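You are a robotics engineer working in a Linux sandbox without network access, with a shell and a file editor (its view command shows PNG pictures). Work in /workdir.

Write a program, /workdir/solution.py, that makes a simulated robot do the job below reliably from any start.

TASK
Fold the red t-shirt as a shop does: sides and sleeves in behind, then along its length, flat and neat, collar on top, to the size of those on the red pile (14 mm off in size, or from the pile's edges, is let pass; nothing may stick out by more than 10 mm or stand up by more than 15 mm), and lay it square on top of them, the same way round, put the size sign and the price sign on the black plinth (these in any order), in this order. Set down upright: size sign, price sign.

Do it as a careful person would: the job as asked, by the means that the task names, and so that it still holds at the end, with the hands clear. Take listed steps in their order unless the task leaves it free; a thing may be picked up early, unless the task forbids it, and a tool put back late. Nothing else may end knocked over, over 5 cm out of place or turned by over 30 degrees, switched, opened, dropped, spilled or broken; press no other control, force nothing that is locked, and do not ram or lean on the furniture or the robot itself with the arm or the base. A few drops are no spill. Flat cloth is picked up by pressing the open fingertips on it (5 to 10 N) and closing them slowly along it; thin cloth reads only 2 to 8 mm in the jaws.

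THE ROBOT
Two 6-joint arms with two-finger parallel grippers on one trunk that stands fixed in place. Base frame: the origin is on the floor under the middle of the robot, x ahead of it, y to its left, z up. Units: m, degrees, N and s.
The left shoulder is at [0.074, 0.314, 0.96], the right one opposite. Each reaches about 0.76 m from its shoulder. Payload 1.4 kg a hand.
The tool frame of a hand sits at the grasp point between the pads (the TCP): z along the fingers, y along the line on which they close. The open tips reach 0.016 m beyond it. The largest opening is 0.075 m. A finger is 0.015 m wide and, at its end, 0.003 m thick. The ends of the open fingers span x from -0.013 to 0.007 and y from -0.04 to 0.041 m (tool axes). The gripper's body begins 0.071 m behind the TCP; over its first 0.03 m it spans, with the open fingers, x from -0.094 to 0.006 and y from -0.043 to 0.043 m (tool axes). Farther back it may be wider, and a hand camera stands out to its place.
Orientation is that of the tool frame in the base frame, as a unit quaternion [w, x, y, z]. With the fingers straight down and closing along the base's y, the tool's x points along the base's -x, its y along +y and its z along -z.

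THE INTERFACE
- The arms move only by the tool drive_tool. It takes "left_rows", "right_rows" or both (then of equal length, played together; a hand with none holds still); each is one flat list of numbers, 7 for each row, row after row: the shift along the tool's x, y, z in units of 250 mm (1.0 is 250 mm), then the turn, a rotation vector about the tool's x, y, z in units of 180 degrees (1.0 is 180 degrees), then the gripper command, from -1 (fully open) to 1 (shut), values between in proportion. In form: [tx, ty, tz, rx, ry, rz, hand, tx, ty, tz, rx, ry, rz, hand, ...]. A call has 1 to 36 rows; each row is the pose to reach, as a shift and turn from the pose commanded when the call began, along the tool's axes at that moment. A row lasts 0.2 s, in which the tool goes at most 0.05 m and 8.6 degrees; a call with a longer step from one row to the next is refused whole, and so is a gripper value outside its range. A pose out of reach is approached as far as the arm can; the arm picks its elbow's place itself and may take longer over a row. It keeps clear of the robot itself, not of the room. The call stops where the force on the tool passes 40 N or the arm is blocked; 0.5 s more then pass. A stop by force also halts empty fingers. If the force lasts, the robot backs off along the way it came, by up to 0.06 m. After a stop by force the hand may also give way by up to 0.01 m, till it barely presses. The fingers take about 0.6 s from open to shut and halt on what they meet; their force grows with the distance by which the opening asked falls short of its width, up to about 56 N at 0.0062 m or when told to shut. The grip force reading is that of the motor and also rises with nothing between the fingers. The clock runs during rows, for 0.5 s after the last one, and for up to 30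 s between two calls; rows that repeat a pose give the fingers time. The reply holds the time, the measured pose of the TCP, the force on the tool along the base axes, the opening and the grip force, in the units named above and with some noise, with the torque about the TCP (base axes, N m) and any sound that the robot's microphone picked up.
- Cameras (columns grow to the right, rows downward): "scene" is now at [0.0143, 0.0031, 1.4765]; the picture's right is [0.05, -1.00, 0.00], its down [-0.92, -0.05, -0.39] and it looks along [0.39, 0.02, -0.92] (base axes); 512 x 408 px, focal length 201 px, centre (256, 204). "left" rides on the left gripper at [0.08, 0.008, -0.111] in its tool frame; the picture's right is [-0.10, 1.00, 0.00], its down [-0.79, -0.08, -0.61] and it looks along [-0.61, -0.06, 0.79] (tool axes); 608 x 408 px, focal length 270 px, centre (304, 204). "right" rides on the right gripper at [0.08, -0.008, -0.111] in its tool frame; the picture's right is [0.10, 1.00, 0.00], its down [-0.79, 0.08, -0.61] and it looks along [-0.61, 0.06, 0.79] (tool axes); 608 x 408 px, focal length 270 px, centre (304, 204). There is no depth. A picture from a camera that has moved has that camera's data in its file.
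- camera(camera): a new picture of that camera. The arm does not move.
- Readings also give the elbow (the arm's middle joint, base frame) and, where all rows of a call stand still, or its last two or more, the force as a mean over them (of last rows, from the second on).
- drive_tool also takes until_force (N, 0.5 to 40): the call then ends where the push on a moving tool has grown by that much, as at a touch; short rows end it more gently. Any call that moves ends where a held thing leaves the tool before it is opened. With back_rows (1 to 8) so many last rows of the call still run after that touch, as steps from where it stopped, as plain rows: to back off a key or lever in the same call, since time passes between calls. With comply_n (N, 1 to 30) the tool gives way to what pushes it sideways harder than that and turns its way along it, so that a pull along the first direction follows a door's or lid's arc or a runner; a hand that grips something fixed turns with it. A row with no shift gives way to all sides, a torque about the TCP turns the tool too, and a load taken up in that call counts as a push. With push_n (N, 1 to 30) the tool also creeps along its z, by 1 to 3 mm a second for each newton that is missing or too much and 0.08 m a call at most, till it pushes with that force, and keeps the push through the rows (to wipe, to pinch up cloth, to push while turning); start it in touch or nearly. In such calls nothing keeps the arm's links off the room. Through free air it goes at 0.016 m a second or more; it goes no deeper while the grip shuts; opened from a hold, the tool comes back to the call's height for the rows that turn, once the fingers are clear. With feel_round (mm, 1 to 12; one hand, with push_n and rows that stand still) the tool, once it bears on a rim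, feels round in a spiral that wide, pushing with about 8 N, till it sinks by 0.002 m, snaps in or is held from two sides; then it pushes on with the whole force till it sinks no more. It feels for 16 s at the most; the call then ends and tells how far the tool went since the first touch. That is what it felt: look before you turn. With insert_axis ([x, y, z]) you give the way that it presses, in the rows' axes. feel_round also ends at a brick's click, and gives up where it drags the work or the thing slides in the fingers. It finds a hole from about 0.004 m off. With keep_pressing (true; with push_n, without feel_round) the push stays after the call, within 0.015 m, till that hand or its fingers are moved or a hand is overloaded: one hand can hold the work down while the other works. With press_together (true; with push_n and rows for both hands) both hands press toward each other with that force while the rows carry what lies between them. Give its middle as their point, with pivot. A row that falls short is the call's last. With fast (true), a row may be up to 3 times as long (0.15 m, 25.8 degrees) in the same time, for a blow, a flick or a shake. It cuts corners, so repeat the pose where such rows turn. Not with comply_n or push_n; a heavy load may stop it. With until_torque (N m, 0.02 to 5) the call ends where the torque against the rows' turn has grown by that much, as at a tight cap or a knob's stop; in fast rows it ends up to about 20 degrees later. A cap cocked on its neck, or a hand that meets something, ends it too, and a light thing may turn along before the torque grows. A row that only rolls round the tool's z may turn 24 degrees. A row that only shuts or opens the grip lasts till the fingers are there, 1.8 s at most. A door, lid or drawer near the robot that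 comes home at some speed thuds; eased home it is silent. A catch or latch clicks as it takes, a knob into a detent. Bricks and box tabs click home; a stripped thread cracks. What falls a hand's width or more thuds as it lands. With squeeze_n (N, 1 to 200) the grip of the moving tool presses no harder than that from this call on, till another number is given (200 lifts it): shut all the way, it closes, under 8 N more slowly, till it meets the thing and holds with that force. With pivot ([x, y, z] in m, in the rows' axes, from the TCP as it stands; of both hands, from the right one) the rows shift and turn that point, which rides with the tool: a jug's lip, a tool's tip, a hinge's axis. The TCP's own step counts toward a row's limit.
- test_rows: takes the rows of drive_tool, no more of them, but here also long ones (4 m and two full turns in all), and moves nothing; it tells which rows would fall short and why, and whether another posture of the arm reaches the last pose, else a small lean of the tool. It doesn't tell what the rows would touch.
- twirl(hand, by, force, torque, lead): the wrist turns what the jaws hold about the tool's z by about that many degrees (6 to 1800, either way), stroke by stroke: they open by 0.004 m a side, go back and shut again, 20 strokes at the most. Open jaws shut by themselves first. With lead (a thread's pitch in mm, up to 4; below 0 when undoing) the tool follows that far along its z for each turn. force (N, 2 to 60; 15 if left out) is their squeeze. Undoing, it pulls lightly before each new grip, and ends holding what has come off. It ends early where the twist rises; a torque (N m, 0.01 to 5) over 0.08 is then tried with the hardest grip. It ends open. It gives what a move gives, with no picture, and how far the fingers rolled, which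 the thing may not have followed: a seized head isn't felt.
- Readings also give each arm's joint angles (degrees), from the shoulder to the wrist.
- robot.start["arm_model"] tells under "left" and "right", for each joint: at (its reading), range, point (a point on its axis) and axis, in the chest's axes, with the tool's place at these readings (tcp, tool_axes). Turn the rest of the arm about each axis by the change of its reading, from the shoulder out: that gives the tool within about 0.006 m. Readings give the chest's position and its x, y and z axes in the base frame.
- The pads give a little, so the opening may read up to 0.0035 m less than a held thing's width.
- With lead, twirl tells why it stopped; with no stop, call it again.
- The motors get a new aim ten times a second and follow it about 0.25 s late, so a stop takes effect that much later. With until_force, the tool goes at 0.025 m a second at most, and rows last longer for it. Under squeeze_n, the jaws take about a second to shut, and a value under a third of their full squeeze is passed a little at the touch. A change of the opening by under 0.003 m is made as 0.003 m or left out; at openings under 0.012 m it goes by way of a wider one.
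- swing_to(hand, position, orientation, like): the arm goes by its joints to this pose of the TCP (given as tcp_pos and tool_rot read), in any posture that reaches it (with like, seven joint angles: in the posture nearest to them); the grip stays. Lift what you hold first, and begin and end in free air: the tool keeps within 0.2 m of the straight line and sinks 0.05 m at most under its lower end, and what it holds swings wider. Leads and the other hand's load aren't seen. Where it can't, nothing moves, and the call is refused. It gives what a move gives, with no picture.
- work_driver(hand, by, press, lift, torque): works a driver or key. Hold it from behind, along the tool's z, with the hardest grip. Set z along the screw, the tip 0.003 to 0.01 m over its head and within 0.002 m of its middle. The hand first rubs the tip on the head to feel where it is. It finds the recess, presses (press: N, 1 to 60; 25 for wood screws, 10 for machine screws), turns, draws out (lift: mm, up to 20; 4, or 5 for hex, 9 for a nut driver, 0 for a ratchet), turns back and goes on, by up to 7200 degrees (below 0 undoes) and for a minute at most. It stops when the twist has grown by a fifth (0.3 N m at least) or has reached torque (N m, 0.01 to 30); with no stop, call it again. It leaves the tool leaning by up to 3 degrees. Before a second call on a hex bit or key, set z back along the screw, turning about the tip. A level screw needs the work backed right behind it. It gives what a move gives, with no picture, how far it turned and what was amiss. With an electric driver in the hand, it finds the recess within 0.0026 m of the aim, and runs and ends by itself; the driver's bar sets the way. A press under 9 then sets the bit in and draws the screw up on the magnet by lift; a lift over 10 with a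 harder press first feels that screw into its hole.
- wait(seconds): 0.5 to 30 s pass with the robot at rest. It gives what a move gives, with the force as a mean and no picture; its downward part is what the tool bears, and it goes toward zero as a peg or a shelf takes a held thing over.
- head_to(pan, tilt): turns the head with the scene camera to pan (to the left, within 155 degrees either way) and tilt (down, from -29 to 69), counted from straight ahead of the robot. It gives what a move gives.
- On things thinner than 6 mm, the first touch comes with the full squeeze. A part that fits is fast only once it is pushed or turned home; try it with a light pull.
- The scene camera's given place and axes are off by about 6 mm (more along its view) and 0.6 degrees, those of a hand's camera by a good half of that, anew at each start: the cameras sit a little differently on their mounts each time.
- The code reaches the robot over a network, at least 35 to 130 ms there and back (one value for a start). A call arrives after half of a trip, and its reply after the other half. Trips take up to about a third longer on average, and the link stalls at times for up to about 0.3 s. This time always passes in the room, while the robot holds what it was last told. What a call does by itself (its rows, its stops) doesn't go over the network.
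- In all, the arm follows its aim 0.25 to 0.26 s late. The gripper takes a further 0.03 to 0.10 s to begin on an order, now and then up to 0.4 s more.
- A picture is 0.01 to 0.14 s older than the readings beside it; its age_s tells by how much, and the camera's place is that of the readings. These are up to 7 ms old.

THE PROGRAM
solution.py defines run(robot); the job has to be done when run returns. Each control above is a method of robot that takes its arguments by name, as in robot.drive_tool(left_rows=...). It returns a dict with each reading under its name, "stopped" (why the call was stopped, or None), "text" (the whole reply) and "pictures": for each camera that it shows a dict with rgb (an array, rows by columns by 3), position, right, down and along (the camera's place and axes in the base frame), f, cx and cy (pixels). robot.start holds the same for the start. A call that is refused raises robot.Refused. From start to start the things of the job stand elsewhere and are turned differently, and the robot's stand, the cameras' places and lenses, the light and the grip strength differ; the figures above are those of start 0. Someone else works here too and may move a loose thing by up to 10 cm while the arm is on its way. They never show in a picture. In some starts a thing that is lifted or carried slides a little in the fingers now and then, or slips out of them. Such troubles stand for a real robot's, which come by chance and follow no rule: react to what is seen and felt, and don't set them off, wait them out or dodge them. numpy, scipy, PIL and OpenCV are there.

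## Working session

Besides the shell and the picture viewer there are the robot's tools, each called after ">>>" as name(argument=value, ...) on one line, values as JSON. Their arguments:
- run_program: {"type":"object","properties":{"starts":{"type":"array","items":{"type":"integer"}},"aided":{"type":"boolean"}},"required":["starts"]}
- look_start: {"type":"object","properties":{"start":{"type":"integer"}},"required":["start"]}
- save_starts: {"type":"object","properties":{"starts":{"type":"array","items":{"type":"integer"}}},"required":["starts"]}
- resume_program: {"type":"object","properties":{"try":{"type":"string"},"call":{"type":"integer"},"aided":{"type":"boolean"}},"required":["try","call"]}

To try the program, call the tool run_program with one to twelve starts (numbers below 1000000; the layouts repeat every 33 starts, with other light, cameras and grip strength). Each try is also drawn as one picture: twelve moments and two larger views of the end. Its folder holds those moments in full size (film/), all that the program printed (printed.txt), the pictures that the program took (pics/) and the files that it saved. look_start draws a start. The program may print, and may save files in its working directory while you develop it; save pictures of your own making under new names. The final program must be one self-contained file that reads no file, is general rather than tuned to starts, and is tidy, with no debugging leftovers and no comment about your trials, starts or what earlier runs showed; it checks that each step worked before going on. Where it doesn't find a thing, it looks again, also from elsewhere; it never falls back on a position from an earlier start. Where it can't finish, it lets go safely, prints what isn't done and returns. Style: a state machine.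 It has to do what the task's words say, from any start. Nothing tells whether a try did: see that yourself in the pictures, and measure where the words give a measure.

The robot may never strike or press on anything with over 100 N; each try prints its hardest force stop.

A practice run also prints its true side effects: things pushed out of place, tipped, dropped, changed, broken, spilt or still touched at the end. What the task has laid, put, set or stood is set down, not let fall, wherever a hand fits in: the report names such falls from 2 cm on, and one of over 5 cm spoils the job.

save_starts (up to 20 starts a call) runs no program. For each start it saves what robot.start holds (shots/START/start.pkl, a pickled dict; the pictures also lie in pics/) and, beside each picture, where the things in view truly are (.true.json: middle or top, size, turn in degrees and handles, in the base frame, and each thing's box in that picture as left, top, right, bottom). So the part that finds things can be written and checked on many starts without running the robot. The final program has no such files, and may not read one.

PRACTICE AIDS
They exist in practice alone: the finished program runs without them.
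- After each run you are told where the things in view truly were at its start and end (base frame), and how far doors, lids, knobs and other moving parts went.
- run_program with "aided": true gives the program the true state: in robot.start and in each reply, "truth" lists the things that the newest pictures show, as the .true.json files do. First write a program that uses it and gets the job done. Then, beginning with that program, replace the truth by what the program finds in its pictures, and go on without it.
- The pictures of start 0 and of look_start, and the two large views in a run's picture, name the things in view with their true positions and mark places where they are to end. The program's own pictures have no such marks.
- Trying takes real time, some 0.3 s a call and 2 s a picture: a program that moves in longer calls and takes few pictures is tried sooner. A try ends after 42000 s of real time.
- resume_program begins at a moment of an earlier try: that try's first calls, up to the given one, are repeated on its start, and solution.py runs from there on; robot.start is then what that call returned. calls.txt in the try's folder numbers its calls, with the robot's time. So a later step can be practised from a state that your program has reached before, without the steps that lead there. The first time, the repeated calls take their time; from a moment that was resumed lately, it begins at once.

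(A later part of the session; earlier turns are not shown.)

```bash
cd /workdir; wc -l src/*.py; cat src/g_job.py
```

```text
  221 src/a_geom.py
  176 src/b_view.py
   73 src/b_view2.py
  132 src/c_cal.py
  158 src/d_arms.py
  231 src/e_cloth.py
   89 src/e_pile.py
  100 src/f_signs.py
  285 src/g_job.py
 1465 total

# ---------------------------------------------------------------- the job

HEAD_POSES = ((-5, 58), (-25, 52), (20, 64))
ATTEMPTS = 4
MEETING = -0.07  # the y to which the pile is brought


class Job:
    """A state machine. Each state looks, acts, checks the outcome and gives the next state."""

    def __init__(self, robot):
        self.robot = robot
        self.arms = Arms(robot)
        self.table = self.edge = self.plinth = self.pile = self.home = self.shirt = self.spot = None
        self.sides = list(HANDS)
        self.to_do = ["folding the t-shirt", "laying it on the pile", "putting the signs on the plinth"]

    def run(self):
        state, failures = self.survey, []
        while state:
            try:
                state = state()
            except (Failed, self.robot.Refused) as trouble:
                print(f"{state.__name__}: {trouble}")
                failures.append(state)
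                if not self.let_go() or failures.count(state) >= ATTEMPTS:
                    break
        print("Not done: " + ", ".join(self.to_do) if self.to_do else "The job is done.")

    # ------------------------------------------------------------ looking

    def find(self, finder):
        """What the finder makes of a view from the head; it looks again from elsewhere if need be."""
        for attempt, pose in enumerate(HEAD_POSES):
            if attempt:
                self.arms.turn_head(*pose)
            try:
                return finder(self.arms.look("scene"))
            except Failed as trouble:
                last = trouble
            finally:
                if attempt:
                    self.arms.turn_head(*HEAD_POSES[0])
        raise last

    def find_shirt(self, outline, keep=off_cuffs):
        """Finds the shirt anew by the outline that it should have by now. Gives the view, with the pile left out."""
        def finder(view):
            view = view.without(self.pile, PILE * 1.05, PILE_TOP)
            score, frame = match_outline(view, view.red_mask(), outline, CLOTH, self.shirt.yaw + np.arange(-30, 31, 3))
            if score < 0.6:
                raise Failed("the t-shirt does not have the shape that it should")
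            return view, fit_outline(view.lift(view.cloth_edges(), 0.003), frame, outline, keep)[0]

        view, self.shirt = self.find(finder)
        return view

    def find_package(self):
        def finder(view):
            view = view.without(self.pile, PILE * 1.05, PILE_TOP)
            return view, find_block(view, PACKAGE, PACKAGE_TOP, self.shirt)

        view, self.shirt = self.find(finder)
        return view

    def find_pile(self, outline, top):
        self.pile = self.find(lambda view: find_block(view.without(self.shirt, outline, top), PILE, PILE_TOP, self.pile))

    def locate_sign(self, view, name):
        frame = find_sign(view, self.table, name)
        if inside(self.plinth.local(frame.origin), PLINTH) > -0.02:
            raised = find_sign(view, self.table, name, PLINTH_TOP)
            if inside(self.plinth.local(raised.origin), PLINTH) > 0:
                return sign_block(raised, PLINTH_TOP)
        return sign_block(frame)

    def find_signs(self):
        return {name: self.find(lambda view: self.locate_sign(view, name)) for name in SIGN_NAMES}

    # ------------------------------------------------------------ helpers

    def park(self, hands=HANDS):
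        for hand in hands:
            self.arms.park(hand)

    def choose_spot(self):
        """The place for the folding: near the robot, and far enough from the pile for the hands to work."""
        self.spot = Frame((max(self.edge + 0.012, 0.265), max(self.pile.world(PILE)[:, 1].max() + 0.205, 0)), 0)

    def let_go(self):
        """Lowers what is held, opens the hands and takes them away."""
        arms = self.arms
        try:
            for hand in HANDS[::-1]:
                if arms.opening[hand] < HOLDS_CLOTH < arms.width(hand):
                    arms.shift({hand: UP * min(SIGN_GRIP - arms.height(hand), 0)}, until_force=8)
                arms.grip([hand], max(arms.opening[hand], min(arms.width(hand) + 0.03, FULL_OPEN)), 3,
                          squeeze_n=FULL_SQUEEZE)
                arms.rise([hand], 0.12)
            self.park(sorted(HANDS, key=lambda hand: -arms.tip(hand)[0][0]))
        except (Failed, self.robot.Refused) as trouble:
            print(f"The hands could not be taken away: {trouble}")
            return False
        return True

    def bring_sign(self, hand, name, signs, goals):
        """Takes a sign to one of the goals, with a close look from over it before the grip."""
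        blocks = [Block(self.plinth, PLINTH, PLINTH_TOP), Block(self.pile, CORNERS * (LENGTH, WIDTH) / 2, 0.08)]
        blocks += [signs[other] for other in SIGN_NAMES if other != name]
        sign = signs[name]
        for _ in range(4):
            grip, goal, route = plan_sign(hand, sign, goals, self.table, blocks)
            self.arms.travel(hand, *grip.hover(sign.frame, sign.base), grip.opening)
            before, sign = sign.frame, self.locate_sign(self.arms.look(hand), name)
            turned = wrap(sign.frame.yaw - before.yaw, 180)
            sign = sign_block(Frame(sign.frame.origin, before.yaw + turned), sign.base)
            route = grip.possible(sign.frame, sign.base, blocks) and sign_route(grip, sign, goal, self.table, blocks)
            if route and sign.frame.distance(before) < 0.015 and abs(turned) < 20:
                move_sign(self.arms, sign, grip, goal, route)
                return self.park([hand])
        raise Failed(f"the {name} is not where the hand can take it")

    def free_places(self, xs, ys, yaws, signs, name):
        """Places on the table that are well clear of the other sign."""
        frames = [Frame((x, y), yaw) for x, y, yaw in itertools.product(xs, ys, yaws)]
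        return [sign_block(frame) for frame in frames if inside(frame.origin, self.table) > 0.055
                and all(frame.distance(sign.frame) > 0.11 for other, sign in signs.items() if other != name)]

    # ------------------------------------------------------------ states

    def survey(self):
        """Calibrates hands and cameras on the open shirt, and finds the things."""
        arms = self.arms
        arms.calibration = Calibration()
        self.park()
        arms.turn_head(*HEAD_POSES[0])
        shirt = self.find(find_open_shirt)
        shots = [arms.shot("scene")]
        for hand in HANDS:
            for posture in survey_poses(hand, shirt, 8):
                arms.swing(hand, posture.joints, FULL_OPEN)
                shots.append(arms.shot(hand))
            arms.park(hand)
        if self.find(find_open_shirt).distance(shirt) > 0.004:
            raise Failed("the t-shirt has been moved")
        self.shirt, shares = arms.calibration.fit(shots, shirt)
        if np.median(shares) < 0.7:
            raise Failed("the views of the t-shirt don't agree")
        self.table = self.find(find_table)
        xs = np.arange(0.1, 0.6, 0.002)
        self.edge = xs[np.argmax(inside(np.column_stack([xs, 0 * xs]), self.table) > 0)]
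        self.plinth = self.find(lambda view: find_plinth(view, self.table))
        self.find_pile(SHIRT, CLOTH)
        self.choose_spot()
        return self.clear_room

    def clear_room(self):
        """Stands the signs aside where they are in the way of the folding."""
        room = hull(np.vstack([self.shirt.world(SHIRT), self.spot.world(CORNERS * (0.2, 0.225) + (0.17, 0))]))
        signs = self.find_signs()
        in_the_way = [name for name in SIGN_NAMES if gap(signs[name].outline, room) < 0.025]
        if not in_the_way:
            return self.centre_shirt
        name = max(in_the_way, key=lambda name: signs[name].frame.origin[1])
        goals = self.free_places(np.arange(0.3, 0.6, 0.03), np.arange(0.3, 0.6, 0.03), (0, 90, 180, 270), signs, name)
        goals = sorted((goal for goal in goals if gap(goal.outline, room) > 0.06),
                       key=lambda goal: goal.frame.distance(signs[name].frame) + 0.5 * abs(goal.frame.origin[0] - 0.42))
        self.bring_sign("left", name, signs, goals)
        return self.clear_room

    def centre_shirt(self):
        """Draws the open shirt to where both arms reach all of it."""
        self.find_shirt(SHIRT)
        ahead, aside = self.spot.local(self.shirt.at(0.2, 0)) - (0.2, 0)
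        if ahead > 0.025 or abs(aside) > 0.025 or abs(self.shirt.yaw) > 6:
            holds = {hand: (0.04, 0.1 * SIGN[hand], 0) for hand in HANDS}
            press_and_drag(self.arms, holds, self.shirt.way_to(self.spot))
            self.park()
            self.shirt = self.spot
            self.find_shirt(SHIRT)
        return self.fold_hem_corner

    def find_unfolded_part(self):
        """Finds the shirt by the parts that the fold of the present side leaves where they are."""
        sign = SIGN[self.sides[0]]
        return self.find_shirt(SHIRT if len(self.sides) == 2 else HALF_FOLDED,
                               lambda local: off_cuffs(local) & ((local[:, 0] < 0.004) | (sign * local[:, 1] < 0.045)))

    def fold_hem_corner(self):
        hand = self.sides[0]
        self.find_shirt(SHIRT if len(self.sides) == 2 else HALF_FOLDED)
        fold_corner(self.arms, hand, self.shirt)
        self.park([hand])
        return self.fold_side

    def fold_side(self):
        hand = self.sides[0]
        view = self.find_unfolded_part()
        fold_sleeve(self.arms, hand, self.shirt, find_sleeve(view, self.shirt, SIGN[hand]))
        self.park([hand])
        self.sides.pop(0)
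        return self.fold_hem_corner if self.sides else self.turn_round

    def turn_round(self):
        """Turns the collar to the robot, so that it points away after the last fold, as on the pile."""
        self.find_shirt(STRIP)
        goal = self.spot.moved(STRIP_LENGTH - 0.01 * (self.spot.origin[0] > self.edge + 0.03), 0, 180)
        turn_strip(self.arms, self.shirt, goal)
        self.park(HANDS[::-1])
        self.shirt = goal
        return self.fold_length

    def fold_length(self):
        view = self.find_shirt(STRIP)
        self.shirt = fold_across(self.arms, view, self.shirt)
        self.park()
        self.to_do.pop(0)
        return self.line_up

    def line_up(self):
        """Slides the package to the left, which makes room for the pile between the arms."""
        self.find_package()
        goal = Frame((max(self.edge + 0.12, 0.45), MEETING + 0.21), 0)
        if self.shirt.origin[1] > goal.origin[1] - 0.02:
            self.find_pile(PACKAGE * 1.05, PACKAGE_TOP)
            self.home = self.pile
            return self.fetch_pile
        shift_package(self.arms, "left", self.shirt, goal)
        self.park(["left"])
        self.shirt = goal
        return self.line_up

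    def slide_pile(self, goal):
        blocks = [Block(self.plinth, PLINTH, PLINTH_TOP)]
        push = plan_push(self.pile, goal, blocks)
        push_pile(self.arms, push, blocks)
        self.pile = push.end

    def fetch_pile(self):
        """Slides the pile, a push at a time, to where both hands reach it."""
        x, y, _ = self.home.origin
        goal = Frame((max(x - 0.2 * (MEETING - y), min(x, 0.47)), MEETING), 4)
        self.find_pile(PACKAGE * 1.05, PACKAGE_TOP)
        if self.pile.origin[1] > MEETING - 0.025 and abs(self.pile.yaw - goal.yaw) < 10:
            return self.stack
        self.slide_pile(goal)
        return self.fetch_pile

    def stack(self):
        self.find_package()
        lay_on_pile(self.arms, self.shirt, self.pile)
        self.park()
        return self.return_pile

    def return_pile(self):
        """Slides the pile, a push at a time, back to where it stood."""
        self.pile = self.find(lambda view: find_block(view, PILE, PILE_TOP + 0.02, self.pile))
        if self.pile.distance(self.home) < 0.01 and abs(self.pile.yaw - self.home.yaw) < 5:
            self.to_do.pop(0)
            return self.place_signs
        self.slide_pile(self.home)
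        return self.return_pile

    def place_signs(self):
        """The left hand brings each sign to the middle of the table, the right one from there to the plinth."""
        signs = self.find_signs()
        waiting = [name for name in SIGN_NAMES if inside(self.plinth.local(signs[name].outline), PLINTH).min() < 0.003]
        if not waiting:
            self.to_do.pop(0)
            return None
        name = min(waiting, key=lambda name: signs[name].frame.origin[1])
        if signs[name].frame.origin[1] > 0.06:
            xs = min(self.plinth.origin[0], 0.39) + vec(0, 0.04, 0.08)
            self.bring_sign("left", name, signs, self.free_places(xs, (0, 0.04), (0, 180, 90, 270), signs, name))
        else:
            frames = [self.plinth.moved(0, v, yaw) for v in (-0.043, 0.043) for yaw in (-90, 90)]
            goals = [sign_block(frame, PLINTH_TOP) for frame in frames
                     if all(frame.distance(signs[other].frame) > 0.065 for other in SIGN_NAMES if other != name)]
            self.bring_sign("right", name, signs, goals)
        return self.place_signs


def run(robot):
    Job(robot).run()
```

```bash
cd /workdir; cat src/e_pile.py; cat src/a_geom.py
```

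```text
# ---------------------------------------------------------------- sliding the pile

PILE_GYRATION = 0.072  # turning the pile by a radian is as hard as sliding it this far
MOST_SLANT, MOST_OFFSET = 20, 0.04  # of an easy push, against the normal and the middle of the side that it bears on
STROKE, PUSH_LEAD = 0.16, 0.003  # the longest push between two looks, and how far the fingers bear ahead of their tips
LEANING_STANCES = ((180, -13), (180, -20), (0, 47))  # heading against the push and tilt; these spare a shirt on top
ALL_STANCES = ((180, -7), (180, 0)) + LEANING_STANCES


class Push:
    """A push on the left or the right side of the lowest shirt, which takes the pile on an arc from start to end."""

    def __init__(self, start, end):
        self.start, self.end = start, end
        self.turn = end.yaw - start.yaw
        ahead, aside = 2 * start.towards(end, 0.5).local(end.origin) + 1e-9
        self.length, self.side = np.hypot(ahead, aside), -np.sign(aside)
        self.offset = (PILE_GYRATION**2 * np.radians(self.turn) + self.side * WIDTH / 2 * ahead) / aside
        strain = max(abs(np.degrees(np.arctan(ahead / aside))) / MOST_SLANT, abs(self.offset) / MOST_OFFSET)
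        self.cost = 0.02 + self.length * (1 + 0.3 * strain**2 + 10 * max(strain - 1, 0))

    def frame(self, share):
        scale = share * np.sinc(share * self.turn / 360) / np.sinc(self.turn / 360)
        chord = turn("z", (share - 1) * self.turn / 2) @ (self.end.origin - self.start.origin)
        return Frame(self.start.origin + scale * chord, self.start.yaw + share * self.turn)

    def frames(self):
        return [self.frame(share) for share in np.linspace(0, 1, int(self.length / 0.02) + 2)]

    def stroke(self, stances, blocks):
        """A hand, its opening and its poses, with both fingertips low on the side; None if no hand reaches."""
        offset, frames = np.clip(self.offset, -0.06, 0.06), self.frames()
        places = [(frames[0], 0.025, 0.06), (frames[0], 0.025, 0)] + [(frame, PUSH_LEAD, 0) for frame in frames]
        places += [(frames[-1], 0.025, 0), (frames[-1], 0.025, 0.06)]
        for lean, stance, hand in itertools.product(sorted(range(-44, 45, 4), key=abs), stances, HANDS[::-1]):
            slope, poses = np.sin(np.radians(abs(lean))), []
            opening = min(FULL_OPEN, 0.01 / max(slope, 0.01), 2 * (0.068 - abs(offset)))
            leaning = turn("z", -90 * self.side) @ turn("x", lean) @ attitude(*stance)
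            for frame, back, height in places:
                pose = (frame.at(offset, self.side * (WIDTH / 2 + back), 0.005 + slope * opening / 2 + height),
                        frame.axes @ leaning)
                if not (reachable(hand, *pose, 0.016) and keeps_clear(*pose, opening, blocks)):
                    break
                poses.append(pose)
            else:
                return hand, opening, poses
        return None


def plan_push(pile, goal, stances, blocks):
    """The next push and its stroke: straight to the goal, or the first of two that keep best clear of the blocks."""
    def clearance(frame):
        return min(gap(frame.world(PILE), block.outline) for block in blocks)

    plans = [[Push(pile, goal)]]
    for length, side, slant, offset in itertools.product((0.03, 0.05, 0.08, 0.12, 0.16, 0.22), (-1, 1),
                                                         np.radians(np.linspace(-1, 1, 5) * MOST_SLANT),
                                                         np.linspace(-0.06, 0.06, 13)):
        ahead, aside = length * np.sin(slant), -side * length * np.cos(slant)
        half = np.degrees(offset * aside - side * WIDTH / 2 * ahead) / PILE_GYRATION**2 / 2
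        if abs(half) < 20:
            via = pile.moved(0, 0, half).moved(ahead, aside, half)
            plans.append([Push(pile, via), Push(via, goal)])
    least, lowest, best = min(clearance(pile), clearance(goal), 0.015), np.inf, None
    for cost, plan in sorted(((sum(push.cost for push in plan), plan) for plan in plans), key=lambda pair: pair[0]):
        if cost > lowest:
            break
        cost += 20 * max(least - min(clearance(frame) for push in plan for frame in push.frames()), 0)
        push = Push(pile, plan[0].frame(1 / np.ceil(plan[0].length / STROKE)))
        stroke = cost < lowest and push.stroke(stances, blocks)
        if stroke:
            lowest, best = cost, (push, stroke)
    if not best:
        raise Failed("no hand can reach the side of the pile")
    return best


def push_pile(arms, hand, opening, poses):
    over, beside, *path, back, away = poses
    arms.travel(hand, *over, opening)
    arms.move(hand, beside[0] + 0.003 * UP, speed=0.08)
    arms.trim(hand, beside[0], 0.002)
    droop = (arms.target(hand)[0] - arms.tip(hand)[0]) * UP
    if not arms.follow({hand: [(tip + droop, rot) for tip, rot in path + path[-1:] * 2]}, speed=0.07):
        raise Failed("the hand was stopped while sliding the pile")
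    arms.follow({hand: [back, away]}, speed=0.1)
    arms.park(hand)
"""Folds the red t-shirt, lays it on the red pile and stands the two signs on the black plinth."""

import copy
import itertools

import cv2
import numpy as np
from scipy import ndimage, optimize, spatial
from scipy.spatial.transform import Rotation

# ---------------------------------------------------------------- geometry

HANDS = ("left", "right")
SIGN = {"left": 1, "right": -1}
UP = np.array([0.0, 0.0, 1.0])
TABLE = 0.74  # height of the table top in the calibrated frame
TIP = np.array([0.003, 0.0, 0.016])  # middle of the fingertips, tool frame
FULL_OPEN = 0.075
HAND_CAMERA = np.array([0.08, 0.0, -0.111])
HAND_BULK = np.array([*itertools.product((-0.094, -0.044, 0.006), (-0.055, 0, 0.055), (-0.071, -0.1)),
                      *itertools.product((0.055, 0.08, 0.105), (-0.025, 0, 0.025), (-0.086, -0.111, -0.136))])
UPPER_ARM, FOREARM, WRIST, HAND, FINGER_OFFSET = 0.264, 0.2522, 0.074, 0.1663, 0.044
ELBOW_OFFSET = 13.76


class Failed(Exception):
    """A step did not work."""


def vec(*values):
    return np.array(values, float)


def unit(v):
    return v / np.linalg.norm(v)


def wrap(angle, period=360):
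    return (angle + period / 2) % period - period / 2


def bearing(v):
    return np.degrees(np.arctan2(v[1], v[0]))


def turn(axis, degrees):
    return Rotation.from_euler(axis, degrees, degrees=True).as_matrix()


def exp_turn(rotvec):
    return Rotation.from_rotvec(rotvec).as_matrix()


def log_turn(matrix):
    return Rotation.from_matrix(matrix).as_rotvec()


def attitude(yaw, tilt=0.0, side=0.0):
    """Fingers down and closing across the heading `yaw`, leaning ahead by `tilt` and to the left by `side`."""
    return turn("z", yaw) @ turn("y", -tilt) @ turn("x", side) @ np.diag([-1.0, 1.0, -1.0])


class Frame:
    """A place and a heading on the table: u runs along the heading, v to its left."""

    def __init__(self, origin, yaw):
        self.origin = vec(origin[0], origin[1], TABLE)
        self.yaw = yaw
        self.axes = turn("z", yaw)

    def at(self, u, v, z=0.0):
        return self.origin + self.axes @ vec(u, v, z)

    def local(self, points):
        return (np.asarray(points)[..., :2] - self.origin[:2]) @ self.axes[:2, :2]

    def world(self, points):
        return np.asarray(points) @ self.axes[:2, :2].T + self.origin[:2]

    def moved(self, u, v, yaw=0.0):
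        return Frame(self.at(u, v), self.yaw + yaw)

    def towards(self, other, share):
        return Frame(self.origin + (other.origin - self.origin) * share, self.yaw + (other.yaw - self.yaw) * share)

    def distance(self, other):
        return np.linalg.norm(other.origin - self.origin)

    def way_to(self, other):
        """The frames from this one to the other, in small steps."""
        count = int(max(self.distance(other) / 0.02, abs(other.yaw - self.yaw) / 6)) + 2
        return [self.towards(other, share) for share in np.linspace(0, 1, count)]


def arm_base(hand):
    return vec(0.06, 0.3 * SIGN[hand], 0.9602)


class Posture:
    """The arm's elbow-up posture for a pose of the TCP."""

    def __init__(self, hand, pos, rot):
        self.pos, self.rot, self.base = pos, rot, arm_base(hand)
        fingers = rot[:, 2]
        self.cuff = pos - HAND * fingers - FINGER_OFFSET * rot[:, 0]
        swing = bearing(self.cuff - self.base)
        out, self.across, _ = turn("z", swing).T
        pitch = np.arctan2(fingers[2], fingers @ out)
        link = out * np.cos(pitch) + UP * np.sin(pitch)
        self.wrist = self.cuff - WRIST * link
        self.shoulder = self.base + 0.02 * out
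        ahead, above = (self.wrist - self.shoulder) @ out, self.wrist[2] - self.shoulder[2]
        span = np.hypot(ahead, above)
        bend = np.arccos(np.clip((span**2 - UPPER_ARM**2 - FOREARM**2) / (2 * UPPER_ARM * FOREARM), -1, 1))
        rise = np.arctan2(above, ahead) + np.arctan2(FOREARM * np.sin(bend), UPPER_ARM + FOREARM * np.cos(bend))
        self.elbow = self.shoulder + UPPER_ARM * (out * np.cos(rise) + UP * np.sin(rise))
        self.pivot = np.cross(self.across, link)
        roll = np.arctan2(rot[:, 0] @ np.cross(fingers, self.pivot), rot[:, 0] @ self.pivot)
        sway = np.arcsin(np.clip(fingers @ self.across, -1, 1))
        lean, fold = 90 - np.degrees(rise), np.degrees(bend) + ELBOW_OFFSET
        self.joints = vec(swing, lean, fold, 90 - lean - fold - np.degrees(pitch), np.degrees(sway), np.degrees(roll))
        self.slack = UPPER_ARM + FOREARM - span

    def reachable(self, slack=0.012):
        return self.slack >= slack and bool(np.all(np.abs(self.joints) <= (140, 112, 168, 84, 75, 113)))

    def error_model(self):
        """How the true pose (shift, turn) follows from joint offsets, sag under gravity and a shift of the base."""
        axes = np.array([UP, self.across, self.across, self.across, -self.pivot, self.rot[:, 2]])
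        points = np.array([self.base, self.shoulder, self.elbow, self.wrist, self.cuff, self.cuff])
        jacobian = np.vstack([np.cross(axes, self.pos - points).T, axes.T])
        centres = [(self.shoulder + self.elbow) / 2, (self.elbow + self.wrist) / 2, (self.wrist + self.cuff) / 2,
                   self.cuff + 0.06 * self.rot[:, 2]]
        masses = (1.3, 1.0, 0.45, 1.1)
        load = [sum(m * axes[j] @ np.cross(c - points[j], -9.8 * UP) for c, m in zip(centres[j - 1:], masses[j - 1:]))
                for j in range(1, 5)]
        return np.hstack([jacobian, jacobian[:, 1:5] * load / (10, 5, 1, 0.3), np.eye(6)[:, :3]])


def forward(hand, joints):
    """The pose of the TCP for the joint angles of a Posture."""
    swing, lean, fold, pitch, sway, roll = joints
    rot = turn("z", swing)
    pos = arm_base(hand) + 0.02 * rot[:, 0]
    for angle, length in ((lean, UPPER_ARM), (fold - ELBOW_OFFSET, FOREARM), (pitch + ELBOW_OFFSET, WRIST)):
        rot = rot @ turn("y", angle)
        pos = pos + length * rot[:, 2]
    rot = rot @ turn("x", -sway) @ turn("z", roll)
    return pos + rot @ vec(FINGER_OFFSET, 0, HAND), rot


def reachable(hand, tip, rot, slack=0.012):
    return Posture(hand, tip - rot @ TIP, rot).reachable(slack)


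def lean_to_reach(hand, tip, rot, axis=None, most=50, slack=0.014):
    """`rot` leaned as little as needed to reach `tip`: about `axis`, or else straight away from the shoulder."""
    away = np.cross(unit((tip - arm_base(hand)) * (1, 1, 0)), UP)
    axis = away if axis is None else axis * np.sign(axis @ away)
    for angle in np.radians(np.arange(0, most + 0.1, 0.5)):
        leaned = exp_turn(axis * angle) @ rot
        if reachable(hand, tip, leaned, slack):
            return leaned
    raise Failed(f"the {hand} hand can't reach {np.round(tip, 2)}")


def least_tilt(hand, tip, yaw, slack=0.016):
    for tilt in range(48):
        if reachable(hand, tip, attitude(yaw, tilt), slack):
            return tilt
    raise Failed(f"the {hand} hand can't reach {np.round(tip, 2)}")


def mirrored(half, other_half=None):
    """A closed outline from its left half, which is given in millimetres."""
    return np.vstack([half, np.multiply(half if other_half is None else other_half, (1, -1))[::-1]]) / 1000


def hull(points):
    return points[spatial.ConvexHull(points).vertices[::-1]]


def inside(points, polygon):
    """How deep the points lie within a convex polygon whose corners run clockwise."""
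    sides = np.roll(polygon, -1, 0) - polygon
    normals = sides[:, ::-1] * (1, -1) / np.linalg.norm(sides, axis=1, keepdims=True)
    return (points[..., :2] @ normals.T - (polygon * normals).sum(1)).min(-1)


def gap(one, other):
    """The room between two convex polygons, below zero where they overlap."""
    return -inside(np.zeros(2), hull((one[:, None] - other).reshape(-1, 2)))


class Block:
    """A thing that stands on the table, or `base` over it."""

    def __init__(self, frame, polygon, top, base=0.0):
        self.frame, self.top, self.base = frame, top, base
        self.outline = hull(frame.world(polygon))


def keeps_clear(tip, rot, opening, blocks):
    """Whether the hand's body and camera are clear of the table, and they and the fingers clear of the blocks."""
    fingers = [(x, y * (opening / 2 + thickness), z) for z, back, thickness in ((0.016, 0, 0.006), (-0.01, -0.02, 0.012),
               (-0.04, -0.042, 0.022)) for x in (back, 0.008) for y in (-1, 1)]
    points = tip + (np.vstack([HAND_BULK, fingers]) - TIP) @ rot.T
    return points[:len(HAND_BULK), 2].min() > TABLE + 0.008 and not any(
        ((inside(points, block.outline) > -0.006) & (points[:, 2] < TABLE + block.top + 0.006)).any() for block in blocks)


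def polygon_offsets(points, polygon):
    """Each point's signed offset from the nearest side of a polygon, that side's normal, and the distance."""
    sides = np.roll(polygon, -1, 0) - polygon
    rel = points[:, None] - polygon
    rel = rel - np.clip((rel * sides).sum(-1) / (sides**2).sum(-1), 0, 1)[..., None] * sides
    nearest = np.linalg.norm(rel, axis=-1).argmin(1)
    rel = rel[np.arange(len(points)), nearest]
    normals = (sides[:, ::-1] * (-1, 1) / np.linalg.norm(sides, axis=1, keepdims=True))[nearest]
    return (rel * normals).sum(1), normals, np.linalg.norm(rel, axis=1)
```

```bash
cd /workdir; cat src/e_cloth.py; cat src/d_arms.py
```

```text
# ---------------------------------------------------------------- handling cloth

PINCH_OPENING, PINCH_FORCE = 0.03, 10
HOLDS_CLOTH = 0.001  # the jaws read more than this with cloth between them


def holding(arms, hands):
    return all(arms.width(hand) > HOLDS_CLOTH for hand in hands)


def pinch(arms, grips, opening=PINCH_OPENING):
    """Sets one fingertip on the cloth and one beside its edge, and draws the outer one to the inner one.

    Each hand's grip is a point on the edge, the direction into the cloth and the hand's attitude.
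    """
    middles = {hand: edge + inward * (opening / 2 - 0.004) for hand, (edge, inward, _) in grips.items()}
    for hand, (_, _, rot) in grips.items():
        arms.travel(hand, middles[hand] + 0.05 * UP, rot, opening)
    for height, speed in ((0.008, 0.08), (-0.001, 0.03)):
        arms.follow({hand: [(middles[hand] + height * UP, rot)] for hand, (_, _, rot) in grips.items()}, speed=speed)
    arms.bear_down(list(grips), PINCH_FORCE)
    arms.play({hand: [(arms.aim[hand][0] + inward * opening / 2 * min(1.2 * shut, 1), arms.aim[hand][1],
                       opening * (1 - shut)) for shut in (0.18, 0.36, 0.54, 0.7, 1, 1)]
               for hand, (_, inward, _) in grips.items()})
    if not holding(arms, grips):
        raise Failed("the fingers did not catch the cloth")


def carry(arms, paths, speed):
    if not arms.follow(paths, speed=speed) or not holding(arms, paths):
        raise Failed("the cloth did not come along")


def smooth_out(arms, hands, direction, height, stroke):
    """Lets go and brushes on over the cloth, which lays the pinched edge flat."""
    arms.shift({hand: UP * (height - arms.height(hand)) for hand in hands}, opening=PINCH_OPENING)
    for _ in range(2):
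        arms.shift({hand: UP * np.clip(height - arms.height(hand), -0.004, 0.004) + direction * stroke / 2
                    for hand in hands}, speed=0.06)
    arms.rise(hands, height + 0.07)


def press_and_drag(arms, holds, frames, opening=0.04, depth=0.003, above=0.025):
    """Presses the open fingertips on the cloth and slides it over the table through the frames.

    Each hand's hold is a place and a heading in those frames.
    """
    paths = {hand: [] for hand in holds}
    for frame, (hand, (u, v, heading)) in itertools.product(frames, holds.items()):
        tip = frame.at(u, v, -depth)
        rot = lean_to_reach(hand, tip + 0.01 * UP, attitude(frame.yaw + heading), slack=0.018)
        paths[hand].append((tip + UP * abs(rot[2, 1]) * opening / 2, rot))

    def over_start(hand, height):
        tip, rot = paths[hand][0]
        return tip + height * UP, lean_to_reach(hand, tip + height * UP, rot, slack=0.016)

    for hand in sorted(holds, key=lambda hand: paths[hand][0][0][0]):
        if np.linalg.norm(arms.tip(hand)[0] - paths[hand][0][0]) > 0.15:
            arms.travel(hand, *over_start(hand, above + 0.045), opening)
    for height, speed in ((above + 0.045, 0.1), (above, 0.08), (0, 0.04)):
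        arms.follow({hand: [over_start(hand, height)] for hand in holds}, speed=speed)
    if not arms.follow({hand: path[1:] for hand, path in paths.items()}, speed=0.07):
        raise Failed("the hands were stopped while sliding the t-shirt")
    arms.rise(list(holds), above + 0.045)


# ---------------------------------------------------------------- the folds

CUFF_SLANT = bearing(CUFF_TOP - CUFF_LOW)
CORNER_FOLD = {"left": 0.075, "right": 0.073}  # how far from the shirt's middle the side folds are laid
SLEEVE_FOLD = {"left": 0.075, "right": 0.071}
CUFF_SHARE, SLEEVE_SHIFT = 0.7, (0.006, 0.018)
LENGTH_FOLD, COLLAR_LEAD = 0.176, -0.006  # where the cross fold is laid, and how far short the shoulders are set down
STRIP_LENGTH = STRIP[:, 0].max()
HEM_REACH = 0.6  # the farthest x to which the hands can bring the shoulders
LAY_GRIP, LAY_OPENING, HANG = (0.05, 0.056), 0.036, 0.18
LAY_PATH = ((-0.16, 0.18), (-0.15, 0.15), (-0.105, 0.115), (-0.055, 0.07), (-0.02, 0.035), (0, 0.018))


def flap_path(arms, hand, shirt, goal, top, headings, count):
    """The arc on which the hand turns a pinched flap over to the goal, given as for the shirt's left side."""
    sign = SIGN[hand]
    start = shirt.local(arms.tip(hand)[0]) * (1, sign)
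    tilt, path = np.degrees(np.arccos(-arms.target(hand)[1][2, 2])), []
    for share in np.linspace(0, 1, count + 1)[1:]:
        over = (1 - np.cos(np.pi * share)) / 2
        u, v = start + (goal - start) * (share, over)
        tip = shirt.at(u, sign * v, top * np.sin(np.pi * share) + 0.017 * share)
        yaw = shirt.yaw + sign * np.interp(over, (0, 1), headings)
        tilt = max(tilt, least_tilt(hand, tip, yaw, 0.016 + 0.004 * share))
        path.append((tip, attitude(yaw, tilt)))
    return path


def fold_corner(arms, hand, shirt):
    """Turns the corner of the hem over, which begins the side fold."""
    sign, fold, rot = SIGN[hand], CORNER_FOLD[hand], attitude(shirt.yaw)
    inward = -sign * rot[:, 1]
    pinch(arms, {hand: (shirt.at(0.022, sign * HEM_CORNER[1]), inward, rot)})
    u, v = shirt.local(arms.tip(hand)[0]) * (1, sign)
    carry(arms, {hand: flap_path(arms, hand, shirt, vec(u, 2 * fold - v), 0.6 * (v - fold), (0, 0), 8)}, 0.08)
    smooth_out(arms, (hand,), inward, 0.011, 0.03)


def find_sleeve(view, shirt, sign):
    """The frame in which the open shirt's outline fits one sleeve, which may have swung about its shoulder."""
    points = view.lift(view.cloth_edges(), CLOTH)
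    u, v = (shirt.local(points) * (1, sign)).T
    points, shoulder = points[(u > 0.12) & (np.abs(v - 0.19) < 0.07)], SHOULDER * (1, sign)
    fits = [fit_outline(points, shirt.moved(*shoulder, sign * swing).moved(*-shoulder), SHIRT,
                        lambda local: (sign * local[:, 1] > 0.148) & (local[:, 0] > 0.18), (0.01, 0.005, 0.002))
            for swing in (0, 10, 20)]
    sleeve, count = max(fits, key=lambda fit: fit[1])
    if count < 25:
        raise Failed("the sleeve does not lie open")
    return sleeve


def fold_sleeve(arms, hand, shirt, sleeve):
    """Turns the sleeve and the rest of its side over."""
    sign, fold = SIGN[hand], SLEEVE_FOLD[hand]
    cuff = sleeve.at(*(CUFF_LOW + CUFF_SHARE * (CUFF_TOP - CUFF_LOW)) * (1, sign))
    far = np.linalg.norm((cuff - arm_base(hand))[:2])
    yaw = sleeve.yaw + sign * (CUFF_SLANT - np.interp(far, (0.5, 0.56), (0, 20)))
    inward = -sign * attitude(yaw)[:, 1]
    tilt = max(least_tilt(hand, cuff + step, yaw) for step in (0.05 * UP, PINCH_OPENING * inward - 0.01 * UP))
    pinch(arms, {hand: (cuff, inward, attitude(yaw, tilt))})
    u, v = sleeve.local(arms.tip(hand)[0]) * (1, sign)
    headings = (sign * (yaw - shirt.yaw), -CUFF_SLANT)
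    path = flap_path(arms, hand, shirt, vec(u, 2 * fold - v) + SLEEVE_SHIFT, 0.55 * (v - fold), headings, 12)
    carry(arms, {hand: path}, 0.1)
    smooth_out(arms, (hand,), -sign * path[-1][1][:, 1], 0.013 if hand == "left" else 0.016, 0.05)


def side_profile(view, shirt, sign):
    """How far a folded side lies from the shirt's middle, at places from the hem to the shoulder."""
    u, v = (shirt.local(view.lift(view.cloth_edges(), FOLD_EDGE)) * (1, sign)).T
    bands = [v[(np.abs(u - along) < 0.012) & (v > 0.03) & (v < 0.24)] for along in np.arange(0.03, 0.3, 0.05)]
    if min(map(len, bands)) < 2:
        raise Failed("a side of the t-shirt is hidden")
    return np.array([np.median(band) for band in bands])


def turn_strip(arms, strip, goal):
    """Turns the strip round to the left, in two quarter turns."""
    start, end = strip.moved(STRIP_LENGTH / 2, 0), goal.moved(STRIP_LENGTH / 2, 0)
    middle, beyond = start.towards(end, 0.5), end.moved(0, 0, 6)
    press_and_drag(arms, {"left": (0.115, 0.02, -15), "right": (-0.115, -0.02, -60)}, start.way_to(middle))
    press_and_drag(arms, {"left": (0.115, -0.025, -122), "right": (-0.107, 0.025, -165)},
                   middle.way_to(beyond) + [end])


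def shoulder_corner(view, strip, sign):
    points = strip.local(view.lift(view.cloth_edges(), FOLD_EDGE)) * (1, sign)
    points = points[(np.abs(points - (0.32, 0.081)) < (0.06, 0.029)).all(1)]
    if len(points) < 5:
        raise Failed("a shoulder of the t-shirt is hidden")
    outward = points.sum(1)
    return strip.at(*points[outward > outward.max() - 0.003].mean(0) * (1, sign))


def fold_across(arms, view, strip):
    """Takes the strip, whose collar points at the robot, by the shoulders and lays them on the hem.

    Gives the frame of the package that this makes.
    """
    tilt, headings, grips = 32, (58, 130), {}
    for hand in HANDS:
        yaw = strip.yaw + SIGN[hand] * headings[0]
        rot = attitude(yaw, tilt)
        inward = SIGN[hand] * rot[:, 1]
        corner = shoulder_corner(view, strip, -SIGN[hand])
        grips[hand] = (corner + 0.002 * inward - 0.006 * turn("z", yaw)[:, 0], inward, rot)
    pinch(arms, grips, 0.034)
    held = {hand: strip.local(arms.tip(hand)[0]) - (0, SIGN[hand] * 0.004) for hand in HANDS}
    pull = strip.origin[0] - HEM_REACH
    if pull > 0.005:
        carry(arms, {hand: [(strip.at(u + pull * share, v, z), grips[hand][2]) for share, z in ((0.2, 0.012), (1, 0.025))]
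                     for hand, (u, v) in held.items()}, 0.08)
        strip = strip.moved(pull, 0)
    paths = {hand: [] for hand in HANDS}
    for over, (hand, (u, v)) in itertools.product((1 - np.cos(np.linspace(0, np.pi, 17)[1:])) / 2, held.items()):
        height = np.interp(over, (0, 0.03, 0.12, 0.85, 1), (0.02, 0.045, 0.075, 0.075, 0.03))
        tip = strip.at(u + (2 * (LENGTH_FOLD - u) + COLLAR_LEAD) * over, v, height)
        rot = attitude(strip.yaw + SIGN[hand] * np.interp(over, (0, 1), headings), tilt)
        paths[hand].append((tip, lean_to_reach(hand, tip, rot, slack=0.016)))
    carry(arms, paths, 0.12)
    smooth_out(arms, HANDS, -strip.axes[:, 0], 0.027, 0.035)
    return strip.moved(LENGTH / 2, 0, -180)


def shift_package(arms, hand, package, goal):
    """Slides the package over the table, with the hand leaning ahead only, so that both fingers bear."""
    frames = package.way_to(goal)
    for tilt, heading in itertools.product(range(0, 46, 3), sorted(range(-90, 91, 10), key=abs)):
        if all(reachable(hand, frame.at(-0.008, 0, 0.01), attitude(frame.yaw + heading, tilt), 0.02) for frame in frames):
            break
    else:
        raise Failed(f"the {hand} hand can't reach the folded t-shirt")
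    path = [(frame.at(-0.008, 0, -0.001), attitude(frame.yaw + heading, tilt)) for frame in frames]
    tip, rot = path[0]
    arms.travel(hand, tip + 0.08 * UP, lean_to_reach(hand, tip + 0.08 * UP, rot, slack=0.016), FULL_OPEN)
    for height, speed in ((0.035, 0.08), (0, 0.04)):
        arms.move(hand, tip + height * UP, rot, speed=speed)
    if not arms.follow({hand: path[1:]}, speed=0.07):
        raise Failed("the hand was stopped while sliding the t-shirt")
    arms.rise([hand], 0.08)


def lay_on_pile(arms, package, pile):
    """Lifts the package by shoulders and hem, hangs it over the pile's near edge and lays it down from there."""
    def pose(hand, frame, u, v, z):
        tip = frame.at(u, SIGN[hand] * v, z)
        return tip, lean_to_reach(hand, tip, attitude(frame.yaw - 90 * SIGN[hand], 33), most=65, slack=0.016)

    u, v = LAY_GRIP
    pinch(arms, {hand: (package.at(u + LAY_OPENING - 0.004, SIGN[hand] * v), -package.axes[:, 0],
                        pose(hand, package, u + 0.02, v, 0.05)[1]) for hand in HANDS}, LAY_OPENING)
    paths = {}
    for hand in HANDS:
        u = package.local(arms.tip(hand)[0])[0]
        paths[hand] = [pose(hand, package, u - 0.11 * (1 - np.cos(angle)), v + 0.002, HANG * np.sin(angle))
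                       for angle in np.linspace(0, np.pi / 2, 7)[1:]]
        paths[hand] += [pose(hand, pile, u + 0.005 + back, v + 0.002, PILE_TOP + z) for back, z in LAY_PATH]
    carry(arms, {hand: path[:7] for hand, path in paths.items()}, 0.1)
    carry(arms, {hand: path[7:] for hand, path in paths.items()}, 0.08)
    arms.grip(HANDS, PINCH_OPENING, 2)
    arms.shift({hand: 0.03 * pile.axes[:, 0] + 0.006 * UP for hand in HANDS}, speed=0.05)
    arms.rise(HANDS, PILE_TOP + 0.1)

# ---------------------------------------------------------------- arms

ROW_SECONDS, ROW_SHIFT, ROW_TURN, MAX_ROWS = 0.2, 0.045, 7.5, 36
PARK = vec(65, 15, 85, 78, 0, 0)


class Arms:
    """Moves the fingertips in the calibrated frame."""

    def __init__(self, robot):
        self.robot = robot
        self.calibration = Calibration()
        self.reading = robot.wait(seconds=0.5)
        self.aim = {hand: self.read_pose(hand) for hand in HANDS}
        self.opening = {hand: self.width(hand) for hand in HANDS}

    def read_pose(self, hand):
        w, x, y, z = self.reading[hand + "_tool_rot"]
        return np.array(self.reading[hand + "_tcp_pos"], float), Rotation.from_quat([x, y, z, w]).as_matrix()

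    def width(self, hand):
        return self.reading[hand + "_gripper_width"]

    def tip(self, hand, pose=None):
        """Where the fingertips are, and the tool's attitude."""
        pos, rot = self.calibration.to_true(hand, *(pose or self.read_pose(hand)))
        return pos + rot @ TIP, rot

    def target(self, hand):
        """Where the fingertips were last sent."""
        return self.tip(hand, self.aim[hand])

    def shot(self, camera):
        view = View(self.robot.camera(camera=camera)["pictures"][camera])
        return camera, view, None if camera == "scene" else self.read_pose(camera)

    def look(self, camera):
        return self.calibration.view(*self.shot(camera))

    def turn_head(self, pan, tilt):
        self.reading = self.robot.head_to(pan=pan, tilt=tilt)

    def play(self, rows, **options):
        """Plays each hand's rows of (position, attitude, opening), given as the readings count them."""
        for first in range(0, len(next(iter(rows.values()))), MAX_ROWS):
            arguments = {}
            for hand, own in rows.items():
                part, (start, axes) = own[first:first + MAX_ROWS], self.aim[hand]
                arguments[hand + "_rows"] = np.concatenate(
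                    [np.r_[(pos - start) @ axes / 0.25, log_turn(axes.T @ rot) / np.pi,
                           np.clip(1 - 2 * opening / FULL_OPEN, -1, 1)] for pos, rot, opening in part]).tolist()
                self.aim[hand], self.opening[hand] = part[-1][:2], part[-1][2]
            self.reading = self.robot.drive_tool(**arguments, **options)
            if self.reading["stopped"] or not all(self.arrived(hand) for hand in rows):
                self.aim.update({hand: self.read_pose(hand) for hand in rows})
                return False
        return True

    def arrived(self, hand):
        """Whether the hand is near its aim, after some time to catch up."""
        for _ in range(3):
            (pos, rot), (aim, axes) = self.read_pose(hand), self.aim[hand]
            if np.linalg.norm(pos - aim) < 0.02 and np.linalg.norm(log_turn(rot.T @ axes)) < 0.12:
                return True
            self.reading = self.robot.wait(seconds=0.5)
        return False

    def follow(self, paths, opening=None, speed=0.15, **options):
        """Takes each hand's fingertips straight through poses of (tip, attitude); the opening changes on the way."""
        stations = {hand: [self.aim[hand]] + [self.calibration.to_read(hand, tip - rot @ TIP, rot) for tip, rot in path]
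                    for hand, path in paths.items()}
        legs = {hand: [(pos, rot, to - pos, log_turn(rot.T @ to_rot)) for (pos, rot), (to, to_rot) in zip(own, own[1:])]
                for hand, own in stations.items()}
        counts = np.ceil(np.max([[max(np.linalg.norm(shift) / min(speed * ROW_SECONDS, ROW_SHIFT),
                                      np.degrees(np.linalg.norm(twist)) / ROW_TURN, 1) for _, _, shift, twist in own]
                                 for own in legs.values()], axis=0))
        rows = {}
        for hand, own in legs.items():
            poses = [(pos + shift * f, rot @ exp_turn(twist * f))
                     for (pos, rot, shift, twist), count in zip(own, counts) for f in np.arange(1, count + 1) / count]
            first = self.opening[hand]
            openings = np.linspace(first, first if opening is None else opening, len(poses) + 1)[1:]
            rows[hand] = [(*pose, width) for pose, width in zip(poses, openings)]
        return self.play(rows, **options)

    def move(self, hand, tip, rot=None, **options):
        return self.follow({hand: [(tip, self.target(hand)[1] if rot is None else rot)]}, **options)

    def shift(self, steps, **options):
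        """Moves each hand by its step, leaning it where the arm is too short."""
        paths = {}
        for hand, step in steps.items():
            tip, rot = self.target(hand)
            tips = [tip + step * f for f in np.linspace(0, 1, int(np.linalg.norm(step) / 0.03) + 2)[1:]]
            paths[hand] = [(t, lean_to_reach(hand, t, rot)) for t in tips]
        longest = max(map(len, paths.values()))
        return self.follow({hand: path + path[-1:] * (longest - len(path)) for hand, path in paths.items()}, **options)

    def trim(self, hand, tip, within=0.0015, **options):
        """Takes out what the soft joints fall short of `tip`."""
        for _ in range(3):
            miss = tip - self.tip(hand)[0]
            if np.linalg.norm(miss) < within:
                break
            self.move(hand, self.target(hand)[0] + np.clip(miss, -0.006, 0.006), **options)

    def bear_down(self, hands, force):
        """Presses on the table with about this force, which follows from how far the soft arm gives."""
        for _ in range(3):
            steps = {}
            for hand in hands:
                tip, aim = self.tip(hand)[0], self.target(hand)[0]
                stiffness = np.interp(np.linalg.norm((tip - arm_base(hand))[:2]), (0.35, 0.6), (2300, 900))
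                steps[hand] = np.clip(tip[2] - aim[2] - force / stiffness, -0.005, 0.005)
            if max(map(abs, steps.values())) < 0.0015:
                break
            self.follow({hand: [(self.target(hand)[0] + step * UP, self.target(hand)[1])]
                         for hand, step in steps.items()})

    def grip(self, hands, opening, rows=1, **options):
        return self.play({hand: [(*self.aim[hand], opening)] * rows for hand in hands}, **options)

    def height(self, hand):
        return self.tip(hand)[0][2] - TABLE

    def rise(self, hands, height, **options):
        """Lifts the fingertips to `height` over the table."""
        return self.shift({hand: UP * max(height - self.height(hand), 0) for hand in hands}, **options)

    def swing(self, hand, joints, opening=None):
        """Goes to a posture by the joints, keeping above the things on the table."""
        start = Posture(hand, *self.aim[hand]).joints
        ends = [self.aim[hand][0][2], forward(hand, joints)[0][2]]
        for count in range(2, 200):
            fractions = np.linspace(0, 1, count)
            poses = []
            for f in (fractions + 0.5 - 0.5 * np.cos(np.pi * fractions)) / 2:
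                posture = start + (joints - start) * f
                while forward(hand, posture)[0][2] < min(min(ends) + 0.1 * np.sin(np.pi * f), TABLE + 0.16) - 0.002:
                    posture[1] -= 0.25
                poses.append(forward(hand, posture))
            if all(np.linalg.norm(a[0] - b[0]) < ROW_SHIFT and np.degrees(np.linalg.norm(log_turn(a[1].T @ b[1])))
                   < ROW_TURN for a, b in zip(poses, poses[1:])):
                break
        opening = self.opening[hand] if opening is None else opening
        if not self.play({hand: [(*pose, opening) for pose in poses[1:]]}):
            raise Failed(f"the {hand} arm was stopped on its way")

    def travel(self, hand, tip, rot, opening=None):
        posture = Posture(hand, *self.calibration.to_read(hand, tip - rot @ TIP, rot))
        if not posture.reachable(0.005):
            raise Failed(f"the {hand} hand can't reach {np.round(tip, 2)}")
        self.swing(hand, posture.joints, opening)

    def park(self, hand):
        self.swing(hand, PARK * (SIGN[hand], 1, 1, 1, 1, 1))
```

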